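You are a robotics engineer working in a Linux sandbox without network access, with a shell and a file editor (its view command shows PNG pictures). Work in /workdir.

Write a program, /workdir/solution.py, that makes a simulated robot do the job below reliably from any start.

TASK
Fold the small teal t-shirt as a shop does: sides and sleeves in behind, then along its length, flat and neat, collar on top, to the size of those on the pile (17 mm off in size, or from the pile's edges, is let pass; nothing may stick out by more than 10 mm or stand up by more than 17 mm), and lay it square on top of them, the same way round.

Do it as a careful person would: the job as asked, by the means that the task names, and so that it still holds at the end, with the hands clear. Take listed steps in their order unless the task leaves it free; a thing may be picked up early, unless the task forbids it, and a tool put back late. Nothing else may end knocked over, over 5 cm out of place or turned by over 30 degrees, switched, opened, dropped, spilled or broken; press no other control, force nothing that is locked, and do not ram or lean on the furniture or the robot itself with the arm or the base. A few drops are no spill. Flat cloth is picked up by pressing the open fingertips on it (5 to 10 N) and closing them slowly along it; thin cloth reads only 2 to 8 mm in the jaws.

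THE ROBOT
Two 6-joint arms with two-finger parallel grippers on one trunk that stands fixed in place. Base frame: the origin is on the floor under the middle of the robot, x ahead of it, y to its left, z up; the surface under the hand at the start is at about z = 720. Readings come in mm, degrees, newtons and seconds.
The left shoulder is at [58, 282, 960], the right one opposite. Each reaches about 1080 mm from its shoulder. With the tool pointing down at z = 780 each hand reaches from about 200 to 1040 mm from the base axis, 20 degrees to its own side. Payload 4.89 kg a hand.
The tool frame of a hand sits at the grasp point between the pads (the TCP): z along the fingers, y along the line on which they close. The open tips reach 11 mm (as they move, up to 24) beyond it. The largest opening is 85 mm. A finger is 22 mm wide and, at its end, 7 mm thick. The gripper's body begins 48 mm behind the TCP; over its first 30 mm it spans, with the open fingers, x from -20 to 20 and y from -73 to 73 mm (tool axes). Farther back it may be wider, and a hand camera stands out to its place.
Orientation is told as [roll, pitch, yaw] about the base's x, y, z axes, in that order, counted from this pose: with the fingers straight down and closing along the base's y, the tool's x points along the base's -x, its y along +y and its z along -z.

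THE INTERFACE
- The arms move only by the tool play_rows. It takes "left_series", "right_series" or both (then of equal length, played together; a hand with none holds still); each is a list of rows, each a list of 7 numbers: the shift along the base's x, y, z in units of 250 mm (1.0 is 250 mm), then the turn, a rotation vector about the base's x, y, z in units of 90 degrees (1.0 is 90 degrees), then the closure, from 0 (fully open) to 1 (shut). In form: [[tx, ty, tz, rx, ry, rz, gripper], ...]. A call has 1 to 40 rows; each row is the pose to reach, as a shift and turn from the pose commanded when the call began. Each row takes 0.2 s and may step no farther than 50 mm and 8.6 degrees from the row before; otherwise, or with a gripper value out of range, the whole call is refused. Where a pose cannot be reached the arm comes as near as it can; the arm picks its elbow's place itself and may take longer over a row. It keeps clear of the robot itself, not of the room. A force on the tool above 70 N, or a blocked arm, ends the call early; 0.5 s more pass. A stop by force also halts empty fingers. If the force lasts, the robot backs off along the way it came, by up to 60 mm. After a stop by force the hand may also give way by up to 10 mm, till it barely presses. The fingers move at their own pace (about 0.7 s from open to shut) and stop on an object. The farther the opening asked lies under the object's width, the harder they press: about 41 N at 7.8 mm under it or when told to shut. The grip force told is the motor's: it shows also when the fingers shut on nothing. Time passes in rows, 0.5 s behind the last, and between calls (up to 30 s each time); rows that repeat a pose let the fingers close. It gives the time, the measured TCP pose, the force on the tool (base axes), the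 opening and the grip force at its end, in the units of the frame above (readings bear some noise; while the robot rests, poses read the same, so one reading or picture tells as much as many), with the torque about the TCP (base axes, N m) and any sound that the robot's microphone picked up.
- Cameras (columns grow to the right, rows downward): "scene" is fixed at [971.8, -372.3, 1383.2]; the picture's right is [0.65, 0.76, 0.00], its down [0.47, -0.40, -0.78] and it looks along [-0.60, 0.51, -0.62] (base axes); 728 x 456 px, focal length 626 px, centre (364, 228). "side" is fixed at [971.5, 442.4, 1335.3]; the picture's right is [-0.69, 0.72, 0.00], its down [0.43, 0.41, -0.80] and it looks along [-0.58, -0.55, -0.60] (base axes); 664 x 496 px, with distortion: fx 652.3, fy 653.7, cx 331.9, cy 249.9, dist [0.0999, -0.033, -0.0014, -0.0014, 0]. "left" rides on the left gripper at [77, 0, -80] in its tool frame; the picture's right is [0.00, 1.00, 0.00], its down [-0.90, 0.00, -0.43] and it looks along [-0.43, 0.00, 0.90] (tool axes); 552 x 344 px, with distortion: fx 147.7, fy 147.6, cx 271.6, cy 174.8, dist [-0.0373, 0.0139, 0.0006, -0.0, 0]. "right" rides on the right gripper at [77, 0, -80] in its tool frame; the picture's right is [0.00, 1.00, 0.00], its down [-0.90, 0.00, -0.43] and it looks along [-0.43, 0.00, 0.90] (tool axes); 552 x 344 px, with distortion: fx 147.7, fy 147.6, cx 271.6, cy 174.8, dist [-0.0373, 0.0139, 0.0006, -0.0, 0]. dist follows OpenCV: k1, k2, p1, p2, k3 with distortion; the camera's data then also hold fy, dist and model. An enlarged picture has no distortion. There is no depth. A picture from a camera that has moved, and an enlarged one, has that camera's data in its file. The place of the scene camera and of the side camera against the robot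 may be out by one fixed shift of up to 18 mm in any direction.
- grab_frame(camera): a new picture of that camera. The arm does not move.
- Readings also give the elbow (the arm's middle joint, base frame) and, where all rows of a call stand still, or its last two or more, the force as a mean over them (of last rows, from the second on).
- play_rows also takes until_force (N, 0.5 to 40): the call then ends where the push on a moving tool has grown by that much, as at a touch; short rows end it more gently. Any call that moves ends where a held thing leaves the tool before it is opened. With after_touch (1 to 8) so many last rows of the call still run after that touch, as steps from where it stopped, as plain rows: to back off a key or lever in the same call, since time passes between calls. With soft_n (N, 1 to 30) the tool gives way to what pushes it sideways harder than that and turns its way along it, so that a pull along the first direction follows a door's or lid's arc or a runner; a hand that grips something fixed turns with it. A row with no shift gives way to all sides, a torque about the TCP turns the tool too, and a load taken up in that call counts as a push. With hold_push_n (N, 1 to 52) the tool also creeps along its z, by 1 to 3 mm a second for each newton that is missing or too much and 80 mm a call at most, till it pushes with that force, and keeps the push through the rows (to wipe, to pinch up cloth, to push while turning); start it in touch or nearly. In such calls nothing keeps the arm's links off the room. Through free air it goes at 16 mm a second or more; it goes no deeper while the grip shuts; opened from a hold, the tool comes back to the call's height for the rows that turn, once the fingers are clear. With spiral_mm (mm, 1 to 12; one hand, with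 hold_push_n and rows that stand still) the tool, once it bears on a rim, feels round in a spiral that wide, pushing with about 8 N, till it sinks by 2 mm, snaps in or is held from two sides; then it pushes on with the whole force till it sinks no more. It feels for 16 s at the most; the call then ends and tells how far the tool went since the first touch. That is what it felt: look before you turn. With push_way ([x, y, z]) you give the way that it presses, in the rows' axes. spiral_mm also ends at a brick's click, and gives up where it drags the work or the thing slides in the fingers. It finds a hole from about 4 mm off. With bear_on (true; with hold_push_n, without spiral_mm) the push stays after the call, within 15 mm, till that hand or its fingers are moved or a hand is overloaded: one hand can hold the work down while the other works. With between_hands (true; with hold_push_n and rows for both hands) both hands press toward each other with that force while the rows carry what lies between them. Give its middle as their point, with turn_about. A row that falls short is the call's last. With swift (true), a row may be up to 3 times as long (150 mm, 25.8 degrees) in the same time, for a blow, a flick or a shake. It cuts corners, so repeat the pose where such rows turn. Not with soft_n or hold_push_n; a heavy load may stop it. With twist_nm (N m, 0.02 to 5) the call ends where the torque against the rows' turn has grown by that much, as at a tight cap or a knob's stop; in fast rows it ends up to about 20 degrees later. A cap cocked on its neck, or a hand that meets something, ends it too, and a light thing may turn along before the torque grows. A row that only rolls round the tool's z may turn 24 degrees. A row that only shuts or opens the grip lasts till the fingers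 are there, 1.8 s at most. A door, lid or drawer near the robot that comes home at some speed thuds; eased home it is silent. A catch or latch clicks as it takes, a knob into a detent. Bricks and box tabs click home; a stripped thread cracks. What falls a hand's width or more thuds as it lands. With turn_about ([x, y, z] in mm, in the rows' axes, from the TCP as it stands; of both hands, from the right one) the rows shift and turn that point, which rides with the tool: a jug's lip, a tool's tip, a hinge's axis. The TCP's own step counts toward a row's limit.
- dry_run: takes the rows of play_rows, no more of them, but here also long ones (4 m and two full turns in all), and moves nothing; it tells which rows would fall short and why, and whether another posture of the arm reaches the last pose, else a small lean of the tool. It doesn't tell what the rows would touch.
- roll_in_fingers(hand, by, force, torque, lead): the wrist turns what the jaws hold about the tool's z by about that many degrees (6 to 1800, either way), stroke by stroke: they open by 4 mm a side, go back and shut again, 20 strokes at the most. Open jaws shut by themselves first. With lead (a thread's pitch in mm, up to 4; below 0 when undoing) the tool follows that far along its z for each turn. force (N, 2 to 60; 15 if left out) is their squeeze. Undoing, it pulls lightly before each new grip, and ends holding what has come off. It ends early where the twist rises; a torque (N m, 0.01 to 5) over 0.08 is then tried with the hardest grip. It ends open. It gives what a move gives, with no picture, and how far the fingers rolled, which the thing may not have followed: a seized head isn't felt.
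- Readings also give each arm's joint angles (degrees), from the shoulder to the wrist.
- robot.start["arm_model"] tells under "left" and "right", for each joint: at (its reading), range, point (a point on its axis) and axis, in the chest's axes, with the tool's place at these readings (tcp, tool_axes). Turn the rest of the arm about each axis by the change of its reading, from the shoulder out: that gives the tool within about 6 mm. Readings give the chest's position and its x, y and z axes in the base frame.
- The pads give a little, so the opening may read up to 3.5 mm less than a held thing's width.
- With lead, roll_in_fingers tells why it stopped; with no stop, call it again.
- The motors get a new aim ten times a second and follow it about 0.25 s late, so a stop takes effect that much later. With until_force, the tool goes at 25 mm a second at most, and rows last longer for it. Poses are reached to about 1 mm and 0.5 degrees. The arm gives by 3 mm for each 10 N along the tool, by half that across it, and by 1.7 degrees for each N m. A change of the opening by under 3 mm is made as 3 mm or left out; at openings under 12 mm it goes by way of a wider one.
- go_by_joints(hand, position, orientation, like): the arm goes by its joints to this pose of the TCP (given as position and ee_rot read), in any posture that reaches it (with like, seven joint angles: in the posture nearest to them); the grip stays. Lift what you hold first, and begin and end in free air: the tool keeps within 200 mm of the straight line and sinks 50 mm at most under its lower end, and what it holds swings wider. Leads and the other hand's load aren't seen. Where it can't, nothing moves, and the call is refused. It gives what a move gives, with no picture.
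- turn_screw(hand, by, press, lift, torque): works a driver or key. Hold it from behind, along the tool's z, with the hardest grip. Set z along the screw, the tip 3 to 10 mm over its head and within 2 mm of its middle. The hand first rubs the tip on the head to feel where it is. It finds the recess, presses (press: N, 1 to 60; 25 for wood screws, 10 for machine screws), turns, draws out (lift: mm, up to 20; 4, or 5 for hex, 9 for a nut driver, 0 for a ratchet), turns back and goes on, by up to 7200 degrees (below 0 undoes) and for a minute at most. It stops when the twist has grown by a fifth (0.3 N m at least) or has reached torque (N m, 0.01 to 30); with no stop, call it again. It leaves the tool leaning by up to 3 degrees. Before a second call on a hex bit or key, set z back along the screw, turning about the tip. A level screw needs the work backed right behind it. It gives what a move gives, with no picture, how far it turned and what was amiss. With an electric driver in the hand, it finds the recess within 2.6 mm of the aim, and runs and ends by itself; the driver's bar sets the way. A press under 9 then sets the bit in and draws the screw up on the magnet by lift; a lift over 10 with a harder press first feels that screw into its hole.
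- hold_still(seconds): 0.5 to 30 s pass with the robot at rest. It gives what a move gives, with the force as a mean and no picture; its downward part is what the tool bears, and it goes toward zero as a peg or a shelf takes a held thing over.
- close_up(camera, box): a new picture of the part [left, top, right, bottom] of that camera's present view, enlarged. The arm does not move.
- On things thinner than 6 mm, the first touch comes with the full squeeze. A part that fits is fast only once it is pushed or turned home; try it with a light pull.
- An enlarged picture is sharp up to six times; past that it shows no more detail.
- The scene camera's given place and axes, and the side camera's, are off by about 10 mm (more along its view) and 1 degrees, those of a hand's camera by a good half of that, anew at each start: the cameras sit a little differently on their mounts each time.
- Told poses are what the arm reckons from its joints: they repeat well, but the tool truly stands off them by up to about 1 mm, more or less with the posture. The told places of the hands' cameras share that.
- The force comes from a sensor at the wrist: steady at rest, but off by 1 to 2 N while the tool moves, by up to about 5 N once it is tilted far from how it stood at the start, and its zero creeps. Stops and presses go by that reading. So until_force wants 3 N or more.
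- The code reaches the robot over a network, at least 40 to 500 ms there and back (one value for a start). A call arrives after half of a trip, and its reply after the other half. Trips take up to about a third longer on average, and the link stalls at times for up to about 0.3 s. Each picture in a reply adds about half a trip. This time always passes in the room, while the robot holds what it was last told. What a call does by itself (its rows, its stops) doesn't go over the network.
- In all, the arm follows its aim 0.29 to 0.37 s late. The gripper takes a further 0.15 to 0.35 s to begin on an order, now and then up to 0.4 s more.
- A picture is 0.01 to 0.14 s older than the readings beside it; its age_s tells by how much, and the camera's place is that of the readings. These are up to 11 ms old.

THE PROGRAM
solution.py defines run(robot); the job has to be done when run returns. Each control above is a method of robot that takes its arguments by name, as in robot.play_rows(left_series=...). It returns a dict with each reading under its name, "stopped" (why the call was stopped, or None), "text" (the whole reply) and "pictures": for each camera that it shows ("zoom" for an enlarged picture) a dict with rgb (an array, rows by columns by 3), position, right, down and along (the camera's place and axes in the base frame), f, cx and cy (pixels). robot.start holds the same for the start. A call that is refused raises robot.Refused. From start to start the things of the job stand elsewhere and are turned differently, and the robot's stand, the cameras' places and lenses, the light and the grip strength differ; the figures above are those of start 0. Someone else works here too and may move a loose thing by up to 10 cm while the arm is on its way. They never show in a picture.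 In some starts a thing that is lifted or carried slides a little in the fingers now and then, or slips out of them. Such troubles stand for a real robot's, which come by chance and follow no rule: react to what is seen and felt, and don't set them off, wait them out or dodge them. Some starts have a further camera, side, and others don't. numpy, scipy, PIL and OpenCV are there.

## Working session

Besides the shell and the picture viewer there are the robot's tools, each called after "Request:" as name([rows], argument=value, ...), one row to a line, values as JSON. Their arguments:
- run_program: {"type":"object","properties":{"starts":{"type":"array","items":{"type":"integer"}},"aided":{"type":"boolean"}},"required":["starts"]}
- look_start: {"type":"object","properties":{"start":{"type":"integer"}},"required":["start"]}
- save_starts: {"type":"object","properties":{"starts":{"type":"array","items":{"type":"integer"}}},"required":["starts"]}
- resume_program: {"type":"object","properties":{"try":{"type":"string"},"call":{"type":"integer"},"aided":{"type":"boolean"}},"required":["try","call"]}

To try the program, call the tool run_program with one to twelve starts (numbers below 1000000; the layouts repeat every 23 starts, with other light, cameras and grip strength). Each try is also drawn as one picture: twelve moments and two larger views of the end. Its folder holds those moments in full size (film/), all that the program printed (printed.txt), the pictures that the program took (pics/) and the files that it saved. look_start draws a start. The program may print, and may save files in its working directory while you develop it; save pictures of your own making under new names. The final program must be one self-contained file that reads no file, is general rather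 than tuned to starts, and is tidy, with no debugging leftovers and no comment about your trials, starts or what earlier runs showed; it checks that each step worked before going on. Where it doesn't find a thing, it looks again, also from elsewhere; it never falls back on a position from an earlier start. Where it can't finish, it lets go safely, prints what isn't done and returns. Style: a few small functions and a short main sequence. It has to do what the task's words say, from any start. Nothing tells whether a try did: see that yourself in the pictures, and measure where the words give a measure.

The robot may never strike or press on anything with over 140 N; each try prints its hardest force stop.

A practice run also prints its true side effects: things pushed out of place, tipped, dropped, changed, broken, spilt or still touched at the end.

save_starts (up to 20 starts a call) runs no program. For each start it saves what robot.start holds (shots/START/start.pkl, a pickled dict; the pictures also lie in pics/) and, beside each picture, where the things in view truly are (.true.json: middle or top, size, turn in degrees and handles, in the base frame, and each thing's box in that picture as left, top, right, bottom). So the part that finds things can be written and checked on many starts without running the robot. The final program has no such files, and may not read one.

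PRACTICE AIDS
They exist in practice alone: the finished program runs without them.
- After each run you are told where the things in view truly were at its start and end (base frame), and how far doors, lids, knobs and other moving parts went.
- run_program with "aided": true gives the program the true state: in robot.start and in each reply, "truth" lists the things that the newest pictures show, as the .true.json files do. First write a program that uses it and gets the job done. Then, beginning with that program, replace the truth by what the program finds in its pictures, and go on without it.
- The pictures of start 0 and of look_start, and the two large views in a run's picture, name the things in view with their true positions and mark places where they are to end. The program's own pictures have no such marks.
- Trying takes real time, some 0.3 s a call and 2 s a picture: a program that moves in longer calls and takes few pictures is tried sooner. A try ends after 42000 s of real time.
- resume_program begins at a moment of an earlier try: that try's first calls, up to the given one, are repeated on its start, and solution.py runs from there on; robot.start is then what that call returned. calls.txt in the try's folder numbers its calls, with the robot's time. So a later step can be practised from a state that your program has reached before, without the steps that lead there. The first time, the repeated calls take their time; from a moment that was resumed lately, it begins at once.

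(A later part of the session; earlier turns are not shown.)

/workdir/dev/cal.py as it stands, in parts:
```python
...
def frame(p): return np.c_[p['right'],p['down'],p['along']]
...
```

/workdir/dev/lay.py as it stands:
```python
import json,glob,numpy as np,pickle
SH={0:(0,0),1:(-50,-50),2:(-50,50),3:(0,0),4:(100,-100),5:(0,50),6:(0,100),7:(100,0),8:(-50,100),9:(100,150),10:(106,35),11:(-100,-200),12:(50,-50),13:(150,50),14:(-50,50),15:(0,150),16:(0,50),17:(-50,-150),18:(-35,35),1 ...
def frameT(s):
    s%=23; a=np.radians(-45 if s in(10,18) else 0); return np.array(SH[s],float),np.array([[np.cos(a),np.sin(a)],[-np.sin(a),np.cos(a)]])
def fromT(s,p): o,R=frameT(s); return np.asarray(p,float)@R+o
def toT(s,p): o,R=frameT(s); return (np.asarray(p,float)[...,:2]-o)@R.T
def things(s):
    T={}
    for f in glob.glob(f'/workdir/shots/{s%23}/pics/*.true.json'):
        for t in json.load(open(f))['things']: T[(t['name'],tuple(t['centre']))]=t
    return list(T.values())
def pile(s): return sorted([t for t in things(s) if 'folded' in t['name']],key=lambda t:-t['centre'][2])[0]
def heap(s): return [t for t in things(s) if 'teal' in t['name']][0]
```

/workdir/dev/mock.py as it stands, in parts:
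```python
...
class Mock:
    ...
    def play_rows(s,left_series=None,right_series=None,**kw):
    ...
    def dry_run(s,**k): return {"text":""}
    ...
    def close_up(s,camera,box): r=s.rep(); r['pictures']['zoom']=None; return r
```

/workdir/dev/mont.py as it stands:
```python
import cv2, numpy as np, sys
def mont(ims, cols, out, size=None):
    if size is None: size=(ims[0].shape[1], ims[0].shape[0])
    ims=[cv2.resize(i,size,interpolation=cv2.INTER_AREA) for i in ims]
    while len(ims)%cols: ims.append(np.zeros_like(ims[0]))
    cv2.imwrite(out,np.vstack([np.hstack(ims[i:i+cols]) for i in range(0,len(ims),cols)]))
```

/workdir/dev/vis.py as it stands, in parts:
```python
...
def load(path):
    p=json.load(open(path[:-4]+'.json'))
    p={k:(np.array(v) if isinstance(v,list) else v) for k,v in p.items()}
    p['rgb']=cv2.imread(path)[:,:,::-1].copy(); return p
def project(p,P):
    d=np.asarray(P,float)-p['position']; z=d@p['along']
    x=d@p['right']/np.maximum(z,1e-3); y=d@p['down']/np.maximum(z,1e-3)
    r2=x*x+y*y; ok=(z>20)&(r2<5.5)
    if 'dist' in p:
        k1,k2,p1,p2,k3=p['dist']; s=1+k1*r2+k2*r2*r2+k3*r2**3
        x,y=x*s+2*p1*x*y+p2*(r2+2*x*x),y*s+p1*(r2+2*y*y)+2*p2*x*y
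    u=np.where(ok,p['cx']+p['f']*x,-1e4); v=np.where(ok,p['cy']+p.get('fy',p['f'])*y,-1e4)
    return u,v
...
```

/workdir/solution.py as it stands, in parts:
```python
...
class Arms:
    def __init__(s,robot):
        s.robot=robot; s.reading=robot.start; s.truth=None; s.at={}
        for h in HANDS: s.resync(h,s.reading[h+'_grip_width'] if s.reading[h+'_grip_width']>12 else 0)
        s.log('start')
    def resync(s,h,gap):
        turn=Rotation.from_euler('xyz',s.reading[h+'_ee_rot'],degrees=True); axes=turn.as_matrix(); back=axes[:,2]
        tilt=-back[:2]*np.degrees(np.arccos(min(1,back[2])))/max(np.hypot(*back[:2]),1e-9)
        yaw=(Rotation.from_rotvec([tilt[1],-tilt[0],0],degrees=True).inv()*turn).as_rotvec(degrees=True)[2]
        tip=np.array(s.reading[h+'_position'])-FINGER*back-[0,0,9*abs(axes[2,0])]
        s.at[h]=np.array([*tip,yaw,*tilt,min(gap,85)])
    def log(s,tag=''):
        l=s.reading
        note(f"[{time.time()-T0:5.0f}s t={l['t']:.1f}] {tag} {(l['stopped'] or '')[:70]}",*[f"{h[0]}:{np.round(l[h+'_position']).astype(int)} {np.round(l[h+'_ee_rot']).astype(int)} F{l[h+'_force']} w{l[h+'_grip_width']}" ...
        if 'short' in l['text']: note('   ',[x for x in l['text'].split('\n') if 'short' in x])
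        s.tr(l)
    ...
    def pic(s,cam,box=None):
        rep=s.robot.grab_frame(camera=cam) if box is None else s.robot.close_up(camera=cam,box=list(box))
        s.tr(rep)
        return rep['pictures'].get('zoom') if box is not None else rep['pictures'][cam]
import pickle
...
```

View /workdir/dev/v.png

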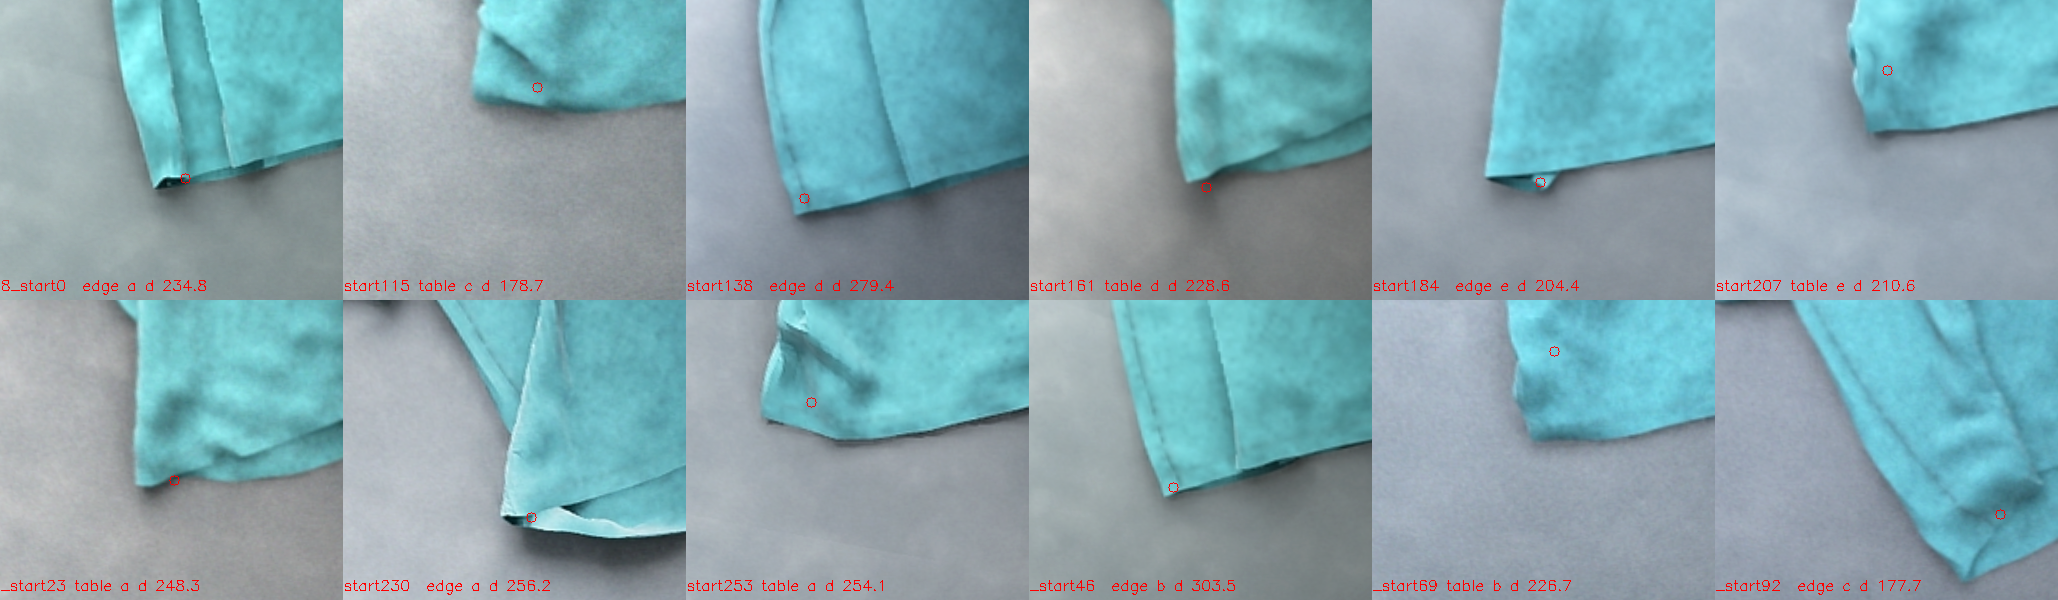

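```bash
cd /workdir/dev
python - <<'E'
import pickle
s=pickle.load(open('../shots/0/start.pkl','rb'))
for j in s['arm_model']['right']['joints'] if 'joints' in s['arm_model']['right'] else s['arm_model']['right'].items(): print(j)
E
cat > p_base.py <<'E'
"""Folds the teal t-shirt as a shop does and lays it on the pile.

All places are in a table frame: x runs from the table's front edge inward, y to the left
along that edge from the middle of the free lane, z up from the table top (mm, degrees).
A hand pose is [x, y, z of the shut fingertips, yaw, lean toward x, lean toward y, jaw gap].
"""
from collections import namedtuple
from itertools import combinations

import cv2
import numpy as np
from scipy.optimize import least_squares
from scipy.spatial.transform import Rotation

HANDS = ('left', 'right')
SIDE = {'left': 1, 'right': -1}
OTHER = {'left': 'right', 'right': 'left'}
TABLE_Z = 720.0
FINGER = 24.0                       # shut fingertips beyond the TCP
OPEN = 85.0
VIEW_BOX = [124, 12, 428, 204]      # the part of a hand camera's view that the fingers leave free
AHEAD, LEFT = np.array([1.0, 0.0]), np.array([0.0, 1.0])

Box = namedtuple('Box', 'centre axis length width')


class Failed(Exception):
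    """A step did not work and cannot be made good."""


# ---------------------------------------------------------------- geometry

def unit(v):
    return np.asarray(v, float) / max(np.linalg.norm(v), 1e-9)


def perp(v):
    return np.array([-v[1], v[0]])


def heading(v):
    return np.degrees(np.arctan2(v[1], v[0]))


def toward(angle):
    return np.array([np.cos(np.radians(angle)), np.sin(np.radians(angle))])


def extreme(points, way):
    return points[np.argmax(points @ way)]


def pose(xy, z, yaw=0.0, lean=(0, 0), gap=0.0):
    return np.array([xy[0], xy[1], z, yaw, lean[0], lean[1], gap], float)


def jaw_yaw(axis, near):
    """The yaw nearest to `near` at which the jaws close along `axis`."""
    return (heading(axis) - near) % 180 - 90 + near


def tool_pose(poses):
    """TCP positions and turns of hand poses."""
    turn = (Rotation.from_rotvec(poses[:, [5, 4, 4]] * [1, -1, 0], degrees=True)
            * Rotation.from_rotvec(poses[:, [3, 3, 3]] * [0, 0, 1], degrees=True))
    axes = turn.as_matrix()
    tcp = poses[:, :3] + FINGER * axes[:, :, 2]
    tcp[:, 2] += 9 * np.abs(axes[:, 2, 0])
    return tcp, turn


# ---------------------------------------------------------------- arms

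class Arms:
    """Moves both hands and takes their pictures, in the table frame."""

    def __init__(self, robot):
        self.robot, self.reading = robot, robot.start
        self.mount = {hand: np.zeros(6) for hand in HANDS}
        self.at = {hand: pose((0, 0), 0, gap=OPEN) for hand in HANDS}
        self.origin, self.turn = np.array([0, 0, TABLE_Z]), Rotation.identity()
        self.shift_frame((0, 0), 0)

    def shift_frame(self, origin, angle):
        self.origin = self.origin + self.turn.apply([*origin, 0])
        self.turn = self.turn * Rotation.from_euler('z', angle, degrees=True)
        self.base = {hand: self.local([60, 420 * SIDE[hand], 960]) for hand in HANDS}
        for hand in HANDS:
            self.resync(hand)

    def local(self, point):
        return self.turn.inv().apply(np.asarray(point) - self.origin)

    def resync(self, hand):
        """Takes the hand's pose from the last reading."""
        turn = self.turn.inv() * Rotation.from_euler('xyz', self.reading[hand + '_ee_rot'], degrees=True)
        axes = turn.as_matrix()
        lean = -unit(axes[:2, 2]) * np.degrees(np.arccos(min(1, axes[2, 2])))
        yaw = (Rotation.from_rotvec([-lean[1], lean[0], 0], degrees=True) * turn).as_rotvec(degrees=True)[2]
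        tip = self.local(self.reading[hand + '_position']) - FINGER * axes[:, 2]
        self.at[hand] = pose(tip, tip[2] - 9 * abs(axes[2, 0]), yaw, lean, self.at[hand][6])

    def spare_reach(self, hand, poses):
        """How far the arm is from being stretched straight at these poses."""
        tcp, turn = tool_pose(np.atleast_2d(poses))
        back = turn.as_matrix()[:, :, 2]
        wrist = tcp + 242 * back - self.base[hand]
        offset = np.arcsin(np.minimum(1, 134 / np.hypot(wrist[:, 0], wrist[:, 1])))
        plane = np.arctan2(wrist[:, 1], wrist[:, 0]) + SIDE[hand] * offset
        link = np.cross(np.c_[-np.sin(plane), np.cos(plane), 0 * plane], back)
        end = wrist - 100 * link / np.linalg.norm(link, axis=1, keepdims=True)
        return 817 - np.hypot(end[:, 0] * np.cos(plane) + end[:, 1] * np.sin(plane), end[:, 2])

    def leaned(self, hand, poses, along=None, margin=10):
        """The poses, leaning away from the arm (only along `along`, if given) as far as reach demands."""
        poses = np.array(poses, float, ndmin=2)
        out = poses[:, :2] - self.base[hand][:2]
        if along is not None:
            out = np.outer(out @ along, along)
        out /= np.linalg.norm(out, axis=1, keepdims=True) + 1e-9
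        for _ in range(150):
            short = (self.spare_reach(hand, poses) < margin) & ((poses[:, 4:6] * out).sum(1) < 50)
            if not short.any():
                break
            poses[short, 4:6] += 0.5 * out[short]
        return poses

    def reaches(self, hand, target, lean=35):
        return np.linalg.norm(self.leaned(hand, target)[0, 4:6]) <= lean

    def plan(self, ways, step):
        """Rows through each hand's waypoints, within the limits of a step."""
        rows = {hand: [self.at[hand]] for hand in ways}
        ways = {hand: [self.at[hand], *way] for hand, way in ways.items()}
        legs = len(next(iter(ways.values()))) - 1
        for leg, limit in enumerate(np.broadcast_to(step, legs)):
            fine = {hand: self.leaned(hand, np.linspace(way[leg], way[leg + 1], 201)) for hand, way in ways.items()}
            cost = np.full(200, 1e-9)
            for poses in fine.values():
                tcp, turn = tool_pose(poses)
                cost = np.max([cost, np.linalg.norm(np.diff(tcp, axis=0), axis=1) / limit,
                               np.degrees((turn[1:] * turn[:-1].inv()).magnitude()) / 7.6], axis=0)
            total = np.r_[0, np.cumsum(cost)]
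            marks = np.linspace(0, total[-1], int(np.ceil(total[-1])) + 1)[1:]
            for hand, poses in fine.items():
                rows[hand] += list(np.stack([np.interp(marks, total, column) for column in poses.T], 1))
        return {hand: np.array(poses[1:]) for hand, poses in rows.items()}

    def series(self, rows):
        arguments = {}
        for hand, poses in rows.items():
            tcp, turn = tool_pose(np.vstack([self.at[hand], poses]))
            arguments[hand + '_series'] = np.c_[self.turn.apply(tcp[1:] - tcp[0]) / 250,
                                                self.turn.apply((turn[1:] * turn[0].inv()).as_rotvec(degrees=True)) / 90,
                                                np.clip(1 - poses[:, 6] / OPEN, 0, 1)].tolist()
        return arguments

    def can_move(self, ways):
        rows = {hand: poses[:40] for hand, poses in self.plan(ways, 48).items()}
        return 'short' not in self.robot.dry_run(**self.series(rows))['text']

    def move(self, ways, step=48, **options):
        """Moves through the waypoints; False where the move was stopped or fell short."""
        rows = self.plan(ways, step)
        for first in range(0, len(next(iter(rows.values()))), 40):
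            part = {hand: poses[first:first + 40] for hand, poses in rows.items()}
            self.reading = self.robot.play_rows(**self.series(part), **options)
            self.at.update({hand: poses[-1] for hand, poses in part.items()})
            if self.reading['stopped'] or 'short' in self.reading['text']:
                for hand in part:
                    self.resync(hand)
                return False
        return True

    def shifted(self, hand, xy=(0, 0), up=0, gap=None):
        target = self.at[hand] + pose(xy, up)
        target[6] = target[6] if gap is None else gap
        return target

    def raised(self, hand, z):
        return self.shifted(hand, up=max(0, z - self.at[hand][2]))

    def holds(self, hand):
        return self.reading[hand + '_grip_width'] > 0.4

    def push(self, hand):
        return self.reading[hand + '_force'][2]

    def picture(self, hand):
        return dict(self.robot.close_up(camera=hand, box=VIEW_BOX)['pictures']['zoom'], hand=hand)

    def camera(self, picture, mount=None):
        """Place and axes (as columns) of a picture's camera, corrected for how it sits on its mount."""
        mount = self.mount[picture['hand']] if mount is None else mount
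        axes = self.turn.inv().as_matrix() @ np.c_[picture['right'], picture['down'], picture['along']]
        return (self.local(picture['position']) + axes @ mount[:3],
                axes @ Rotation.from_rotvec(mount[3:], degrees=True).as_matrix())


# ---------------------------------------------------------------- seeing

def top_view(arms, picture, z, centre=(250, 0), half=(480, 640), res=2.0):
    """The picture laid onto the plane at height z: colours (black where unseen) and each pixel's place."""
    grid = np.dstack(np.meshgrid(*[np.arange(c - h, c + h, res) for c, h in zip(centre, half)], indexing='ij'))
    place, axes = arms.camera(picture)
    ray = (np.dstack([grid, np.full(grid.shape[:2], z)]) - place) @ axes
    flat = np.clip(ray[..., :2] / np.maximum(ray[..., 2:], 1), -2.3, 2.3)
    k1, k2 = picture.get('dist', (0, 0))[:2]
    r2 = (flat ** 2).sum(2, keepdims=True)
    pixel = flat * (1 + k1 * r2 + k2 * r2 ** 2) * picture['f'] + [picture['cx'] - 0.5, picture['cy'] - 0.5]
    rgb = cv2.remap(np.maximum(picture['rgb'], 1), pixel.astype(np.float32), None, cv2.INTER_LINEAR)
    return rgb.astype(np.float32), grid


def seen(rgb, margin=3):
    return cv2.erode((rgb.min(2) >= 1).astype(np.uint8), np.ones((2 * margin + 1,) * 2)) > 0


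def channels(rgb):
    return cv2.GaussianBlur(rgb, (0, 0), 0.8).transpose(2, 0, 1)


def is_teal(rgb):
    red, green, blue = channels(rgb)
    return (red < 0.76 * green - 2) & (blue > 0.75 * green) & (blue < 1.38 * green)


def blobs(mask):
    """The filled patches of a mask, largest first."""
    mask = cv2.morphologyEx(mask.astype(np.uint8), cv2.MORPH_OPEN, np.ones((3, 3)))
    contours = cv2.findContours(mask, cv2.RETR_EXTERNAL, cv2.CHAIN_APPROX_SIMPLE)[0]
    return [cv2.drawContours(np.zeros_like(mask), [contour], 0, 1, -1) > 0
            for contour in sorted(contours, key=cv2.contourArea, reverse=True)[:6]]


def shirt_points(arms, picture, z=6, **window):
    """The places, 2 mm apart, that the shirt covers; None where it is not in view."""
    rgb, grid = top_view(arms, picture, z, **window)
    patches = blobs(is_teal(rgb))
    return grid[patches[0]] if patches and patches[0].sum() > 400 else None


def profile(points, centre, axis, stations):
    """The right and left bound of the points at these stations along an axis."""
    along, across = (points - centre) @ axis, (points - centre) @ perp(axis)
    slices = [across[np.abs(along - station) <= max(3, np.abs(along - station).min())] for station in stations]
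    return np.array([(part.min() - 1, part.max() + 1) for part in slices])


def fit_box(points, axis, band=(0.15, 0.75)):
    """The box whose sides follow those of the points within a band of their length."""
    centre = points.mean(0)
    for _ in range(3):
        along = (points - centre) @ axis
        ends = np.partition(along, (6, -7))[[6, -7]]
        stations = ends[0] + np.linspace(*band, 21) * (ends[1] - ends[0])
        bounds = profile(points, centre, axis, stations)
        middle = bounds.mean(1)
        slope = np.median([(middle[j] - middle[i]) / (stations[j] - stations[i])
                           for i, j in combinations(range(21), 2)])
        offset = np.median(middle - slope * (stations - ends.mean()))
        centre, axis = centre + axis * ends.mean() + perp(axis) * offset, unit(axis + slope * perp(axis))
    return Box(centre, axis, ends[1] - ends[0] + 3, np.median(np.diff(bounds)))


def features(arms, picture):
    """Rays (in the camera's axes), descriptors and directions of a picture's distinct spots."""
    rgb, grid = top_view(arms, picture, 15, (130, 0), (520, 640), 1.6)
    grey = np.clip(np.log(rgb.mean(2) + 12) * 90 - 240, 0, 255).astype(np.uint8)
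    spots, descriptors = cv2.SIFT_create(1000, contrastThreshold=0.01).detectAndCompute(grey, seen(rgb, 7).astype(np.uint8))
    places = grid[0, 0] + (np.array([spot.pt[::-1] for spot in spots]).reshape(-1, 2) - 0.25) * 1.6
    place, axes = arms.camera(picture)
    rays = (np.c_[places, np.full(len(places), 15)] - place) @ axes
    return rays / np.linalg.norm(rays, axis=1, keepdims=True), descriptors, np.radians([spot.angle for spot in spots])


def ray_misses(camera_a, camera_b, rays_a, rays_b):
    """By how many pixels pairs of rays fail to meet."""
    a, b, baseline = rays_a @ camera_a[1].T, rays_b @ camera_b[1].T, camera_b[0] - camera_a[0]
    return 250 * np.cross(a, b) @ baseline / np.sqrt((np.cross(baseline, a) ** 2 + np.cross(baseline, b) ** 2).sum(1))


def calibrate(arms, pictures):
    """Finds how the hand cameras sit on their mounts, so that rays to the same spot meet."""
    found = [(index, features(arms, picture)) for index, picture in enumerate(pictures)]
    pairs = []
    for (i, a), (j, b) in combinations([entry for entry in found if len(entry[1][0]) > 10], 2):
        match = np.array([(best.queryIdx, best.trainIdx) for best, second in cv2.BFMatcher().knnMatch(a[1], b[1], k=2)
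                          if best.distance < 0.8 * second.distance], int).reshape(-1, 2).T
        rays = a[0][match[0]], b[0][match[1]]
        good = ((np.abs(ray_misses(arms.camera(pictures[i]), arms.camera(pictures[j]), *rays)) < 9)
                & (np.cos(a[2][match[0]] - b[2][match[1]]) > 0.95))
        pairs.append((i, j, rays[0][good], rays[1][good]))

    def residuals(mounts, scale):
        cameras = [arms.camera(p, mounts.reshape(2, 6)[HANDS.index(p['hand'])]) for p in pictures]
        miss = np.concatenate([[]] + [ray_misses(cameras[i], cameras[j], a, b) for i, j, a, b in pairs])
        return np.r_[scale * np.sign(miss) * np.sqrt(np.log1p((miss / scale) ** 2)),
                     mounts / np.tile([13, 13, 25, 1.3, 1.3, 1.3], 2)]

    mounts = np.zeros(12)
    for scale in (2, 0.4):
        mounts = least_squares(residuals, mounts, args=(scale,)).x
    arms.mount = dict(zip(HANDS, mounts.reshape(2, 6)))


def find_edge(arms, pictures, heap):
    """The table's front edge, as the straight border of the floor: its point before the heap and its normal's angle."""
    border = []
    for picture in pictures:
        rgb, grid = top_view(arms, picture, 0, heap, (600, 600), 3)
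        red, green, blue = channels(rgb)
        floor = ((red > 1.15 * green) & (red > 1.45 * blue)).astype(np.uint8)
        floor = cv2.morphologyEx(floor, cv2.MORPH_OPEN, np.ones((3, 3))) > 0
        border.append(grid[floor & ~np.roll(floor, -1, 0) & seen(rgb)] + [1.5, 0] - heap)
    border = np.vstack(border)
    votes = {angle: np.convolve(np.histogram(border @ toward(angle), np.arange(-500, -100, 2))[0], [1, 2, 2, 2, 1], 'same')
             for angle in np.arange(-70, 70, 0.5)}
    angle = max(votes, key=lambda key: votes[key].max())
    if votes[angle].max() < 120:
        return None
    return heap + toward(angle) * (2 * votes[angle].argmax() - 499), angle


def pile_points(arms, picture, z):
    """The places and colours of the pile's top shirt: the nearest coloured patch of a shirt's size."""
    rgb, grid = top_view(arms, picture, z)
    colour = cv2.GaussianBlur(rgb, (0, 0), 0.8)
    tint = colour / (colour.sum(2, keepdims=True) + 3)
    vivid = (np.ptp(colour, axis=2) > 0.45 * colour.max(2) + 3) & ~is_teal(rgb) & (grid[..., 0] > 15)
    patches = [patch for patch in blobs(vivid) if 6000 < patch.sum() < 22000]
    if not patches:
        return None
    patch = min(patches, key=lambda patch: abs(grid[patch][:, 1].mean()))
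    top = blobs(patch & (np.linalg.norm(tint - np.median(tint[patch], 0), axis=2) < 0.085))[0]
    if not seen(rgb)[top].all():
        return None
    return grid[top], top, rgb


def pile_box(points, top, rgb):
    """The pile's box, its axis toward the end that shows the collar's seams."""
    corners = cv2.boxPoints(cv2.minAreaRect(points.astype(np.float32)))
    axis = unit(max(corners[1] - corners[0], corners[2] - corners[1], key=np.linalg.norm))
    shade = np.log(cv2.GaussianBlur(rgb.sum(2), (0, 0), 1) + 9)
    seams = np.abs(shade - cv2.GaussianBlur(shade, (0, 0), 3))[top]
    inner = (cv2.erode(top.astype(np.uint8), np.ones((13, 13))) > 0)[top]
    along, across = (points - points.mean(0)) @ axis, (points - points.mean(0)) @ perp(axis)
    score = [seams[inner & (way * along > 30) & (np.abs(across) < 55)].mean() for way in (1, -1)]
    return fit_box(points, axis if score[0] > score[1] else -axis)


def find_pile(arms, pictures):
    """The pile's box and the height of its top, from where the rays to its middle meet."""
    views = [(picture, pile_points(arms, picture, 50)) for picture in pictures]
    views = [(picture, arms.camera(picture)[0], np.r_[found[0].mean(0), 50]) for picture, found in views if found]
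    if len(views) < 2:
        return None
    across = [np.eye(3) - np.outer(unit(spot - place), unit(spot - place)) for _, place, spot in views]
    middle = np.linalg.solve(sum(across), sum(a @ view[1] for a, view in zip(across, views)))
    above = max(views, key=lambda view: unit(view[1] - middle)[2])[0]
    found = pile_points(arms, above, middle[2])
    return found and (pile_box(*found), middle[2] + 10)


def free_span(arms, pictures):
    """From where to where the table beside the heap is free of things, which show as sharp edges."""
    cluttered = 0
    for picture in pictures:
        rgb, grid = top_view(arms, picture, 10, (250, 0), (225, 600))
        shade = np.log(cv2.GaussianBlur(rgb.sum(2), (0, 0), 1) + 30)
        sharp = np.hypot(*np.gradient(shade)) > 0.06
        shirt = cv2.dilate(is_teal(rgb).astype(np.uint8), np.ones((15, 15))) > 0
        cluttered = cluttered + cv2.dilate((sharp & seen(rgb, 5) & ~shirt).astype(np.uint8), np.ones((5, 5)))
    taken = grid[0, :, 1][(cluttered >= 2).sum(0) > 15]
    return taken[taken < -60].max(initial=-600), taken[taken > 60].min(initial=600)
E
cat > t1.py <<'E'
from p_base import *
import pickle,glob,time
from vis import load
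from lay import *
import lay
class R: pass
def arms_for(s):
    r=R(); r.start=pickle.load(open(f'../shots/{s}/start.pkl','rb')); return Arms(r)
if __name__=='__main__':
  for s in list(range(23))+[23,46,69,92,115,138]:
    a=arms_for(s); P=[dict(a.robot.start['pictures'][h],hand=h) for h in HANDS]
    H=[shirt_points(a,p,25,centre=(600,0),half=(500,800)) for p in P]; H=[h for h in H if h is not None]
    c=np.vstack(H).mean(0); e=find_edge(a,P,c)
    print(s,(c-lay.heap(s)['centre'][:2]).round(),[len(h) for h in H],e and (toT(s,e[0]).round(),e[1]))
E
python t1.py
```

```text
('at', [2.73, 12.56, 0.0, 94.15, 106.72, 90.0, 2.74])
('range', [[-170.0, 170.0], [-95.0, 112.0], [0.0, 0.0], [2.0, 164.0], [-66.0, 273.0], [-170.0, 170.0], [-175.0, 175.0]])
('point', [[60.0, -420.0, 0.0], [53.4, -282.2, 0.0], [53.4, -282.2, 0.0], [152.0, -408.6, 414.8], [527.0, -390.7, 302.1], [521.0, -263.9, 302.1], [620.9, -259.1, 202.1]])
('axis', [[0.0, 0.0, 1.0], [-0.0476, 0.9989, 0.0], [0.0, 0.0, 0.0], [-0.0476, 0.9989, 0.0], [0.0476, -0.9989, 0.0], [-0.9989, -0.0476, -0.0002], [0.0002, -0.0001, -1.0]])
('slides', [False, False, False, False, False, False, False])
('tcp', [620.9, -259.1, 60.1])
('tool_axes', [[-1.0, 0.0001, -0.0002], [0.0001, 1.0, -0.0001], [0.0002, -0.0001, -1.0]])
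0 [-5.  1.] [8674, 7861] (array([430.,  26.]), np.float64(0.0))
1 [-6. -5.] [10099, 8121] (array([436.,  -7.]), np.float64(0.5))
2 [-6. 10.] [8041, 7346] (array([438.,  -7.]), np.float64(0.5))
3 [-3. -0.] [9325, 7968] (array([430.,  61.]), np.float64(0.0))
4 [-7. -4.] [8724, 7479] (array([431.,   9.]), np.float64(0.0))
5 [-5. 11.] [8699, 7984] (array([435., -15.]), np.float64(0.0))
6 [-19.  -7.] [6899, 6627] (array([439.,  -0.]), np.float64(0.5))
7 [-12.   6.] [8676, 7628] (array([426.,  51.]), np.float64(0.0))
8 [-12.  -2.] [7722, 7109] (array([437.,  77.]), np.float64(0.5))
9 [-23.  12.] [5856, 7173] (array([425., 112.]), np.float64(0.5))
10 [-9.  0.] [8557, 6541] (array([430.,  61.]), np.float64(-45.0))
11 [-6.  4.] [8775, 8040] (array([421.,  55.]), np.float64(0.0))
12 [ -6. -13.] [10208, 9026] (array([425.,  48.]), np.float64(0.0))
13 [-8. -2.] [9598, 7589] (array([429.,  37.]), np.float64(0.5))
14 [-9.  5.] [8776, 8741] (array([431., -20.]), np.float64(0.0))
15 [-20.  -2.] [7174, 8200] (array([432.,  -5.]), np.float64(0.0))
16 [-7.  7.] [8067, 7860] (array([439.,  91.]), np.float64(0.5))
17 [-8. 10.] [7853, 8216] (array([430.,  46.]), np.float64(0.0))
18 [2. 3.] [9353, 7691] (array([436.,  23.]), np.float64(-44.5))
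19 [-6.  4.] [9408, 8171] None
20 [-13.   4.] [7118, 7984] (array([429.,  17.]), np.float64(0.5))
21 [-6. -5.] [8440, 8304] (array([432.,  24.]), np.float64(0.0))
22 [-10.   1.] [8479, 7937] (array([427.,  36.]), np.float64(-0.5))
23 [-7. 10.] [8270, 8350] (array([426.,  35.]), np.float64(0.0))
46 [-8. -1.] [8673, 7878] (array([431.,  24.]), np.float64(0.0))
69 [-3.  4.] [8945, 7700] (array([430.,  24.]), np.float64(1.0))
92 [-6.  4.] [8788, 8091] (array([421.,  26.]), np.float64(0.5))
115 [-11.   5.] [8464, 7570] (array([438.,  27.]), np.float64(0.5))
138 [-9. -6.] [9933, 8090] (array([428.,  14.]), np.float64(1.0))
```

```bash
cd /workdir/dev; cat > t2.py <<'E'
from t1 import *
for s in (0,4,5,6,9,10,11,13,15,17,18,20):
    a=arms_for(s); V=[dict(load(f),hand=HANDS[i%2]) for i,f in enumerate(sorted(glob.glob(f'../runs/013_start{s}/pics/*zoom.png')))]
    c=np.array(lay.heap(s)['centre'][:2]); e=find_edge(a,V,c); a.shift_frame(*e)
    t=time.time(); calibrate(a,V); t1=time.time()-t
    e=find_edge(a,V,a.local([*c,0])[:2]); a.shift_frame(*e)
    W=lambda p:(a.turn.apply([*p,0])+a.origin)[:2]
    t=time.time(); p=find_pile(a,V); t2=time.time()-t; tp=lay.pile(s); sp=free_span(a,V)
    print(s,'%.1f %.1f'%(t1,t2),'edge',toT(s,W((0,0))).round(),a.turn.as_rotvec(degrees=True)[2].round(1),'span',[toT(s,W((0,y)))[1].round() for y in sp],
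      p and ('pile',(W(p[0].centre)-tp['centre'][:2]).round(1),round(heading(p[0].axis)+a.turn.as_rotvec(degrees=True)[2]-tp['yaw']-90,1),round(p[0].length),round(p[0].width),round(p[1])))
E
python t2.py
```

```text
0 3.0 1.0 edge [431.  25.] 0.0 span [np.float64(-181.0), np.float64(393.0)] ('pile', array([-2.5, -1.3]), np.float64(0.9), 226, 183, 55)
4 3.1 1.1 edge [428.  13.] 0.0 span [np.float64(-57.0), np.float64(395.0)] ('pile', array([-4.8,  0. ]), np.float64(1.0), 220, 175, 59)
5 3.3 0.8 edge [430. -28.] 0.5 span [np.float64(-136.0), np.float64(34.0)] None
6 2.8 1.0 edge [430.   9.] 0.0 span [np.float64(-79.0), np.float64(393.0)] ('pile', array([-2. ,  1.1]), np.float64(0.4), 225, 181, 55)
9 3.7 0.8 edge [424. 104.] -0.5 span [np.float64(12.0), np.float64(214.0)] None
10 2.5 0.8 edge [428.  65.] -44.5 span [np.float64(-25.0), np.float64(397.0)] ('pile', array([-2.7, -0.1]), np.float64(0.8), 224, 181, 58)
11 2.8 0.9 edge [431.  49.] 0.5 span [np.float64(-13.0), np.float64(393.0)] ('pile', array([-3.4, -1.5]), np.float64(0.9), 224, 181, 58)
13 2.8 0.7 edge [427.  41.] 0.0 span [np.float64(-35.0), np.float64(395.0)] None
15 3.1 1.1 edge [430.  -6.] 0.5 span [np.float64(-106.0), np.float64(78.0)] ('pile', array([-0.5, -3. ]), np.float64(0.8), 224, 182, 58)
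17 3.5 1.1 edge [432.  36.] 0.0 span [np.float64(-54.0), np.float64(392.0)] ('pile', array([-2.9,  0.7]), np.float64(0.8), 225, 181, 57)
18 3.0 0.8 edge [429.  22.] -45.0 span [np.float64(-128.0), np.float64(400.0)] None
20 3.2 1.1 edge [430.  13.] 0.5 span [np.float64(-77.0), np.float64(387.0)] ('pile', array([-3.5,  0.8]), np.float64(0.4), 223, 180, 60)
```

```bash
cd /workdir/dev; cat > t3.py <<'E'
from t1 import *
from mont import mont
ims=[]
for s in (5,9,15,0,20,13):
    a=arms_for(s); V=[dict(load(f),hand=HANDS[i%2]) for i,f in enumerate(sorted(glob.glob(f'../runs/013_start{s}/pics/*zoom.png')))]
    c=np.array(lay.heap(s)['centre'][:2]); e=find_edge(a,V,c); a.shift_frame(*e)
    for p in (V[4],V[7]):
        rgb,grid=top_view(a,p,10,(250,0),(225,500)); shade = np.log(cv2.GaussianBlur(rgb.sum(2), (0, 0), 1) + 30); g=np.hypot(*np.gradient(shade))
        ims+= [rgb[::-1,::-1,::-1].astype(np.uint8),np.dstack([g>.06,g>.09,g>.13])[::-1,::-1].astype(np.uint8)*255]
mont(ims,4,'v.png')
E
python t3.py
```

```text
(no output)
```

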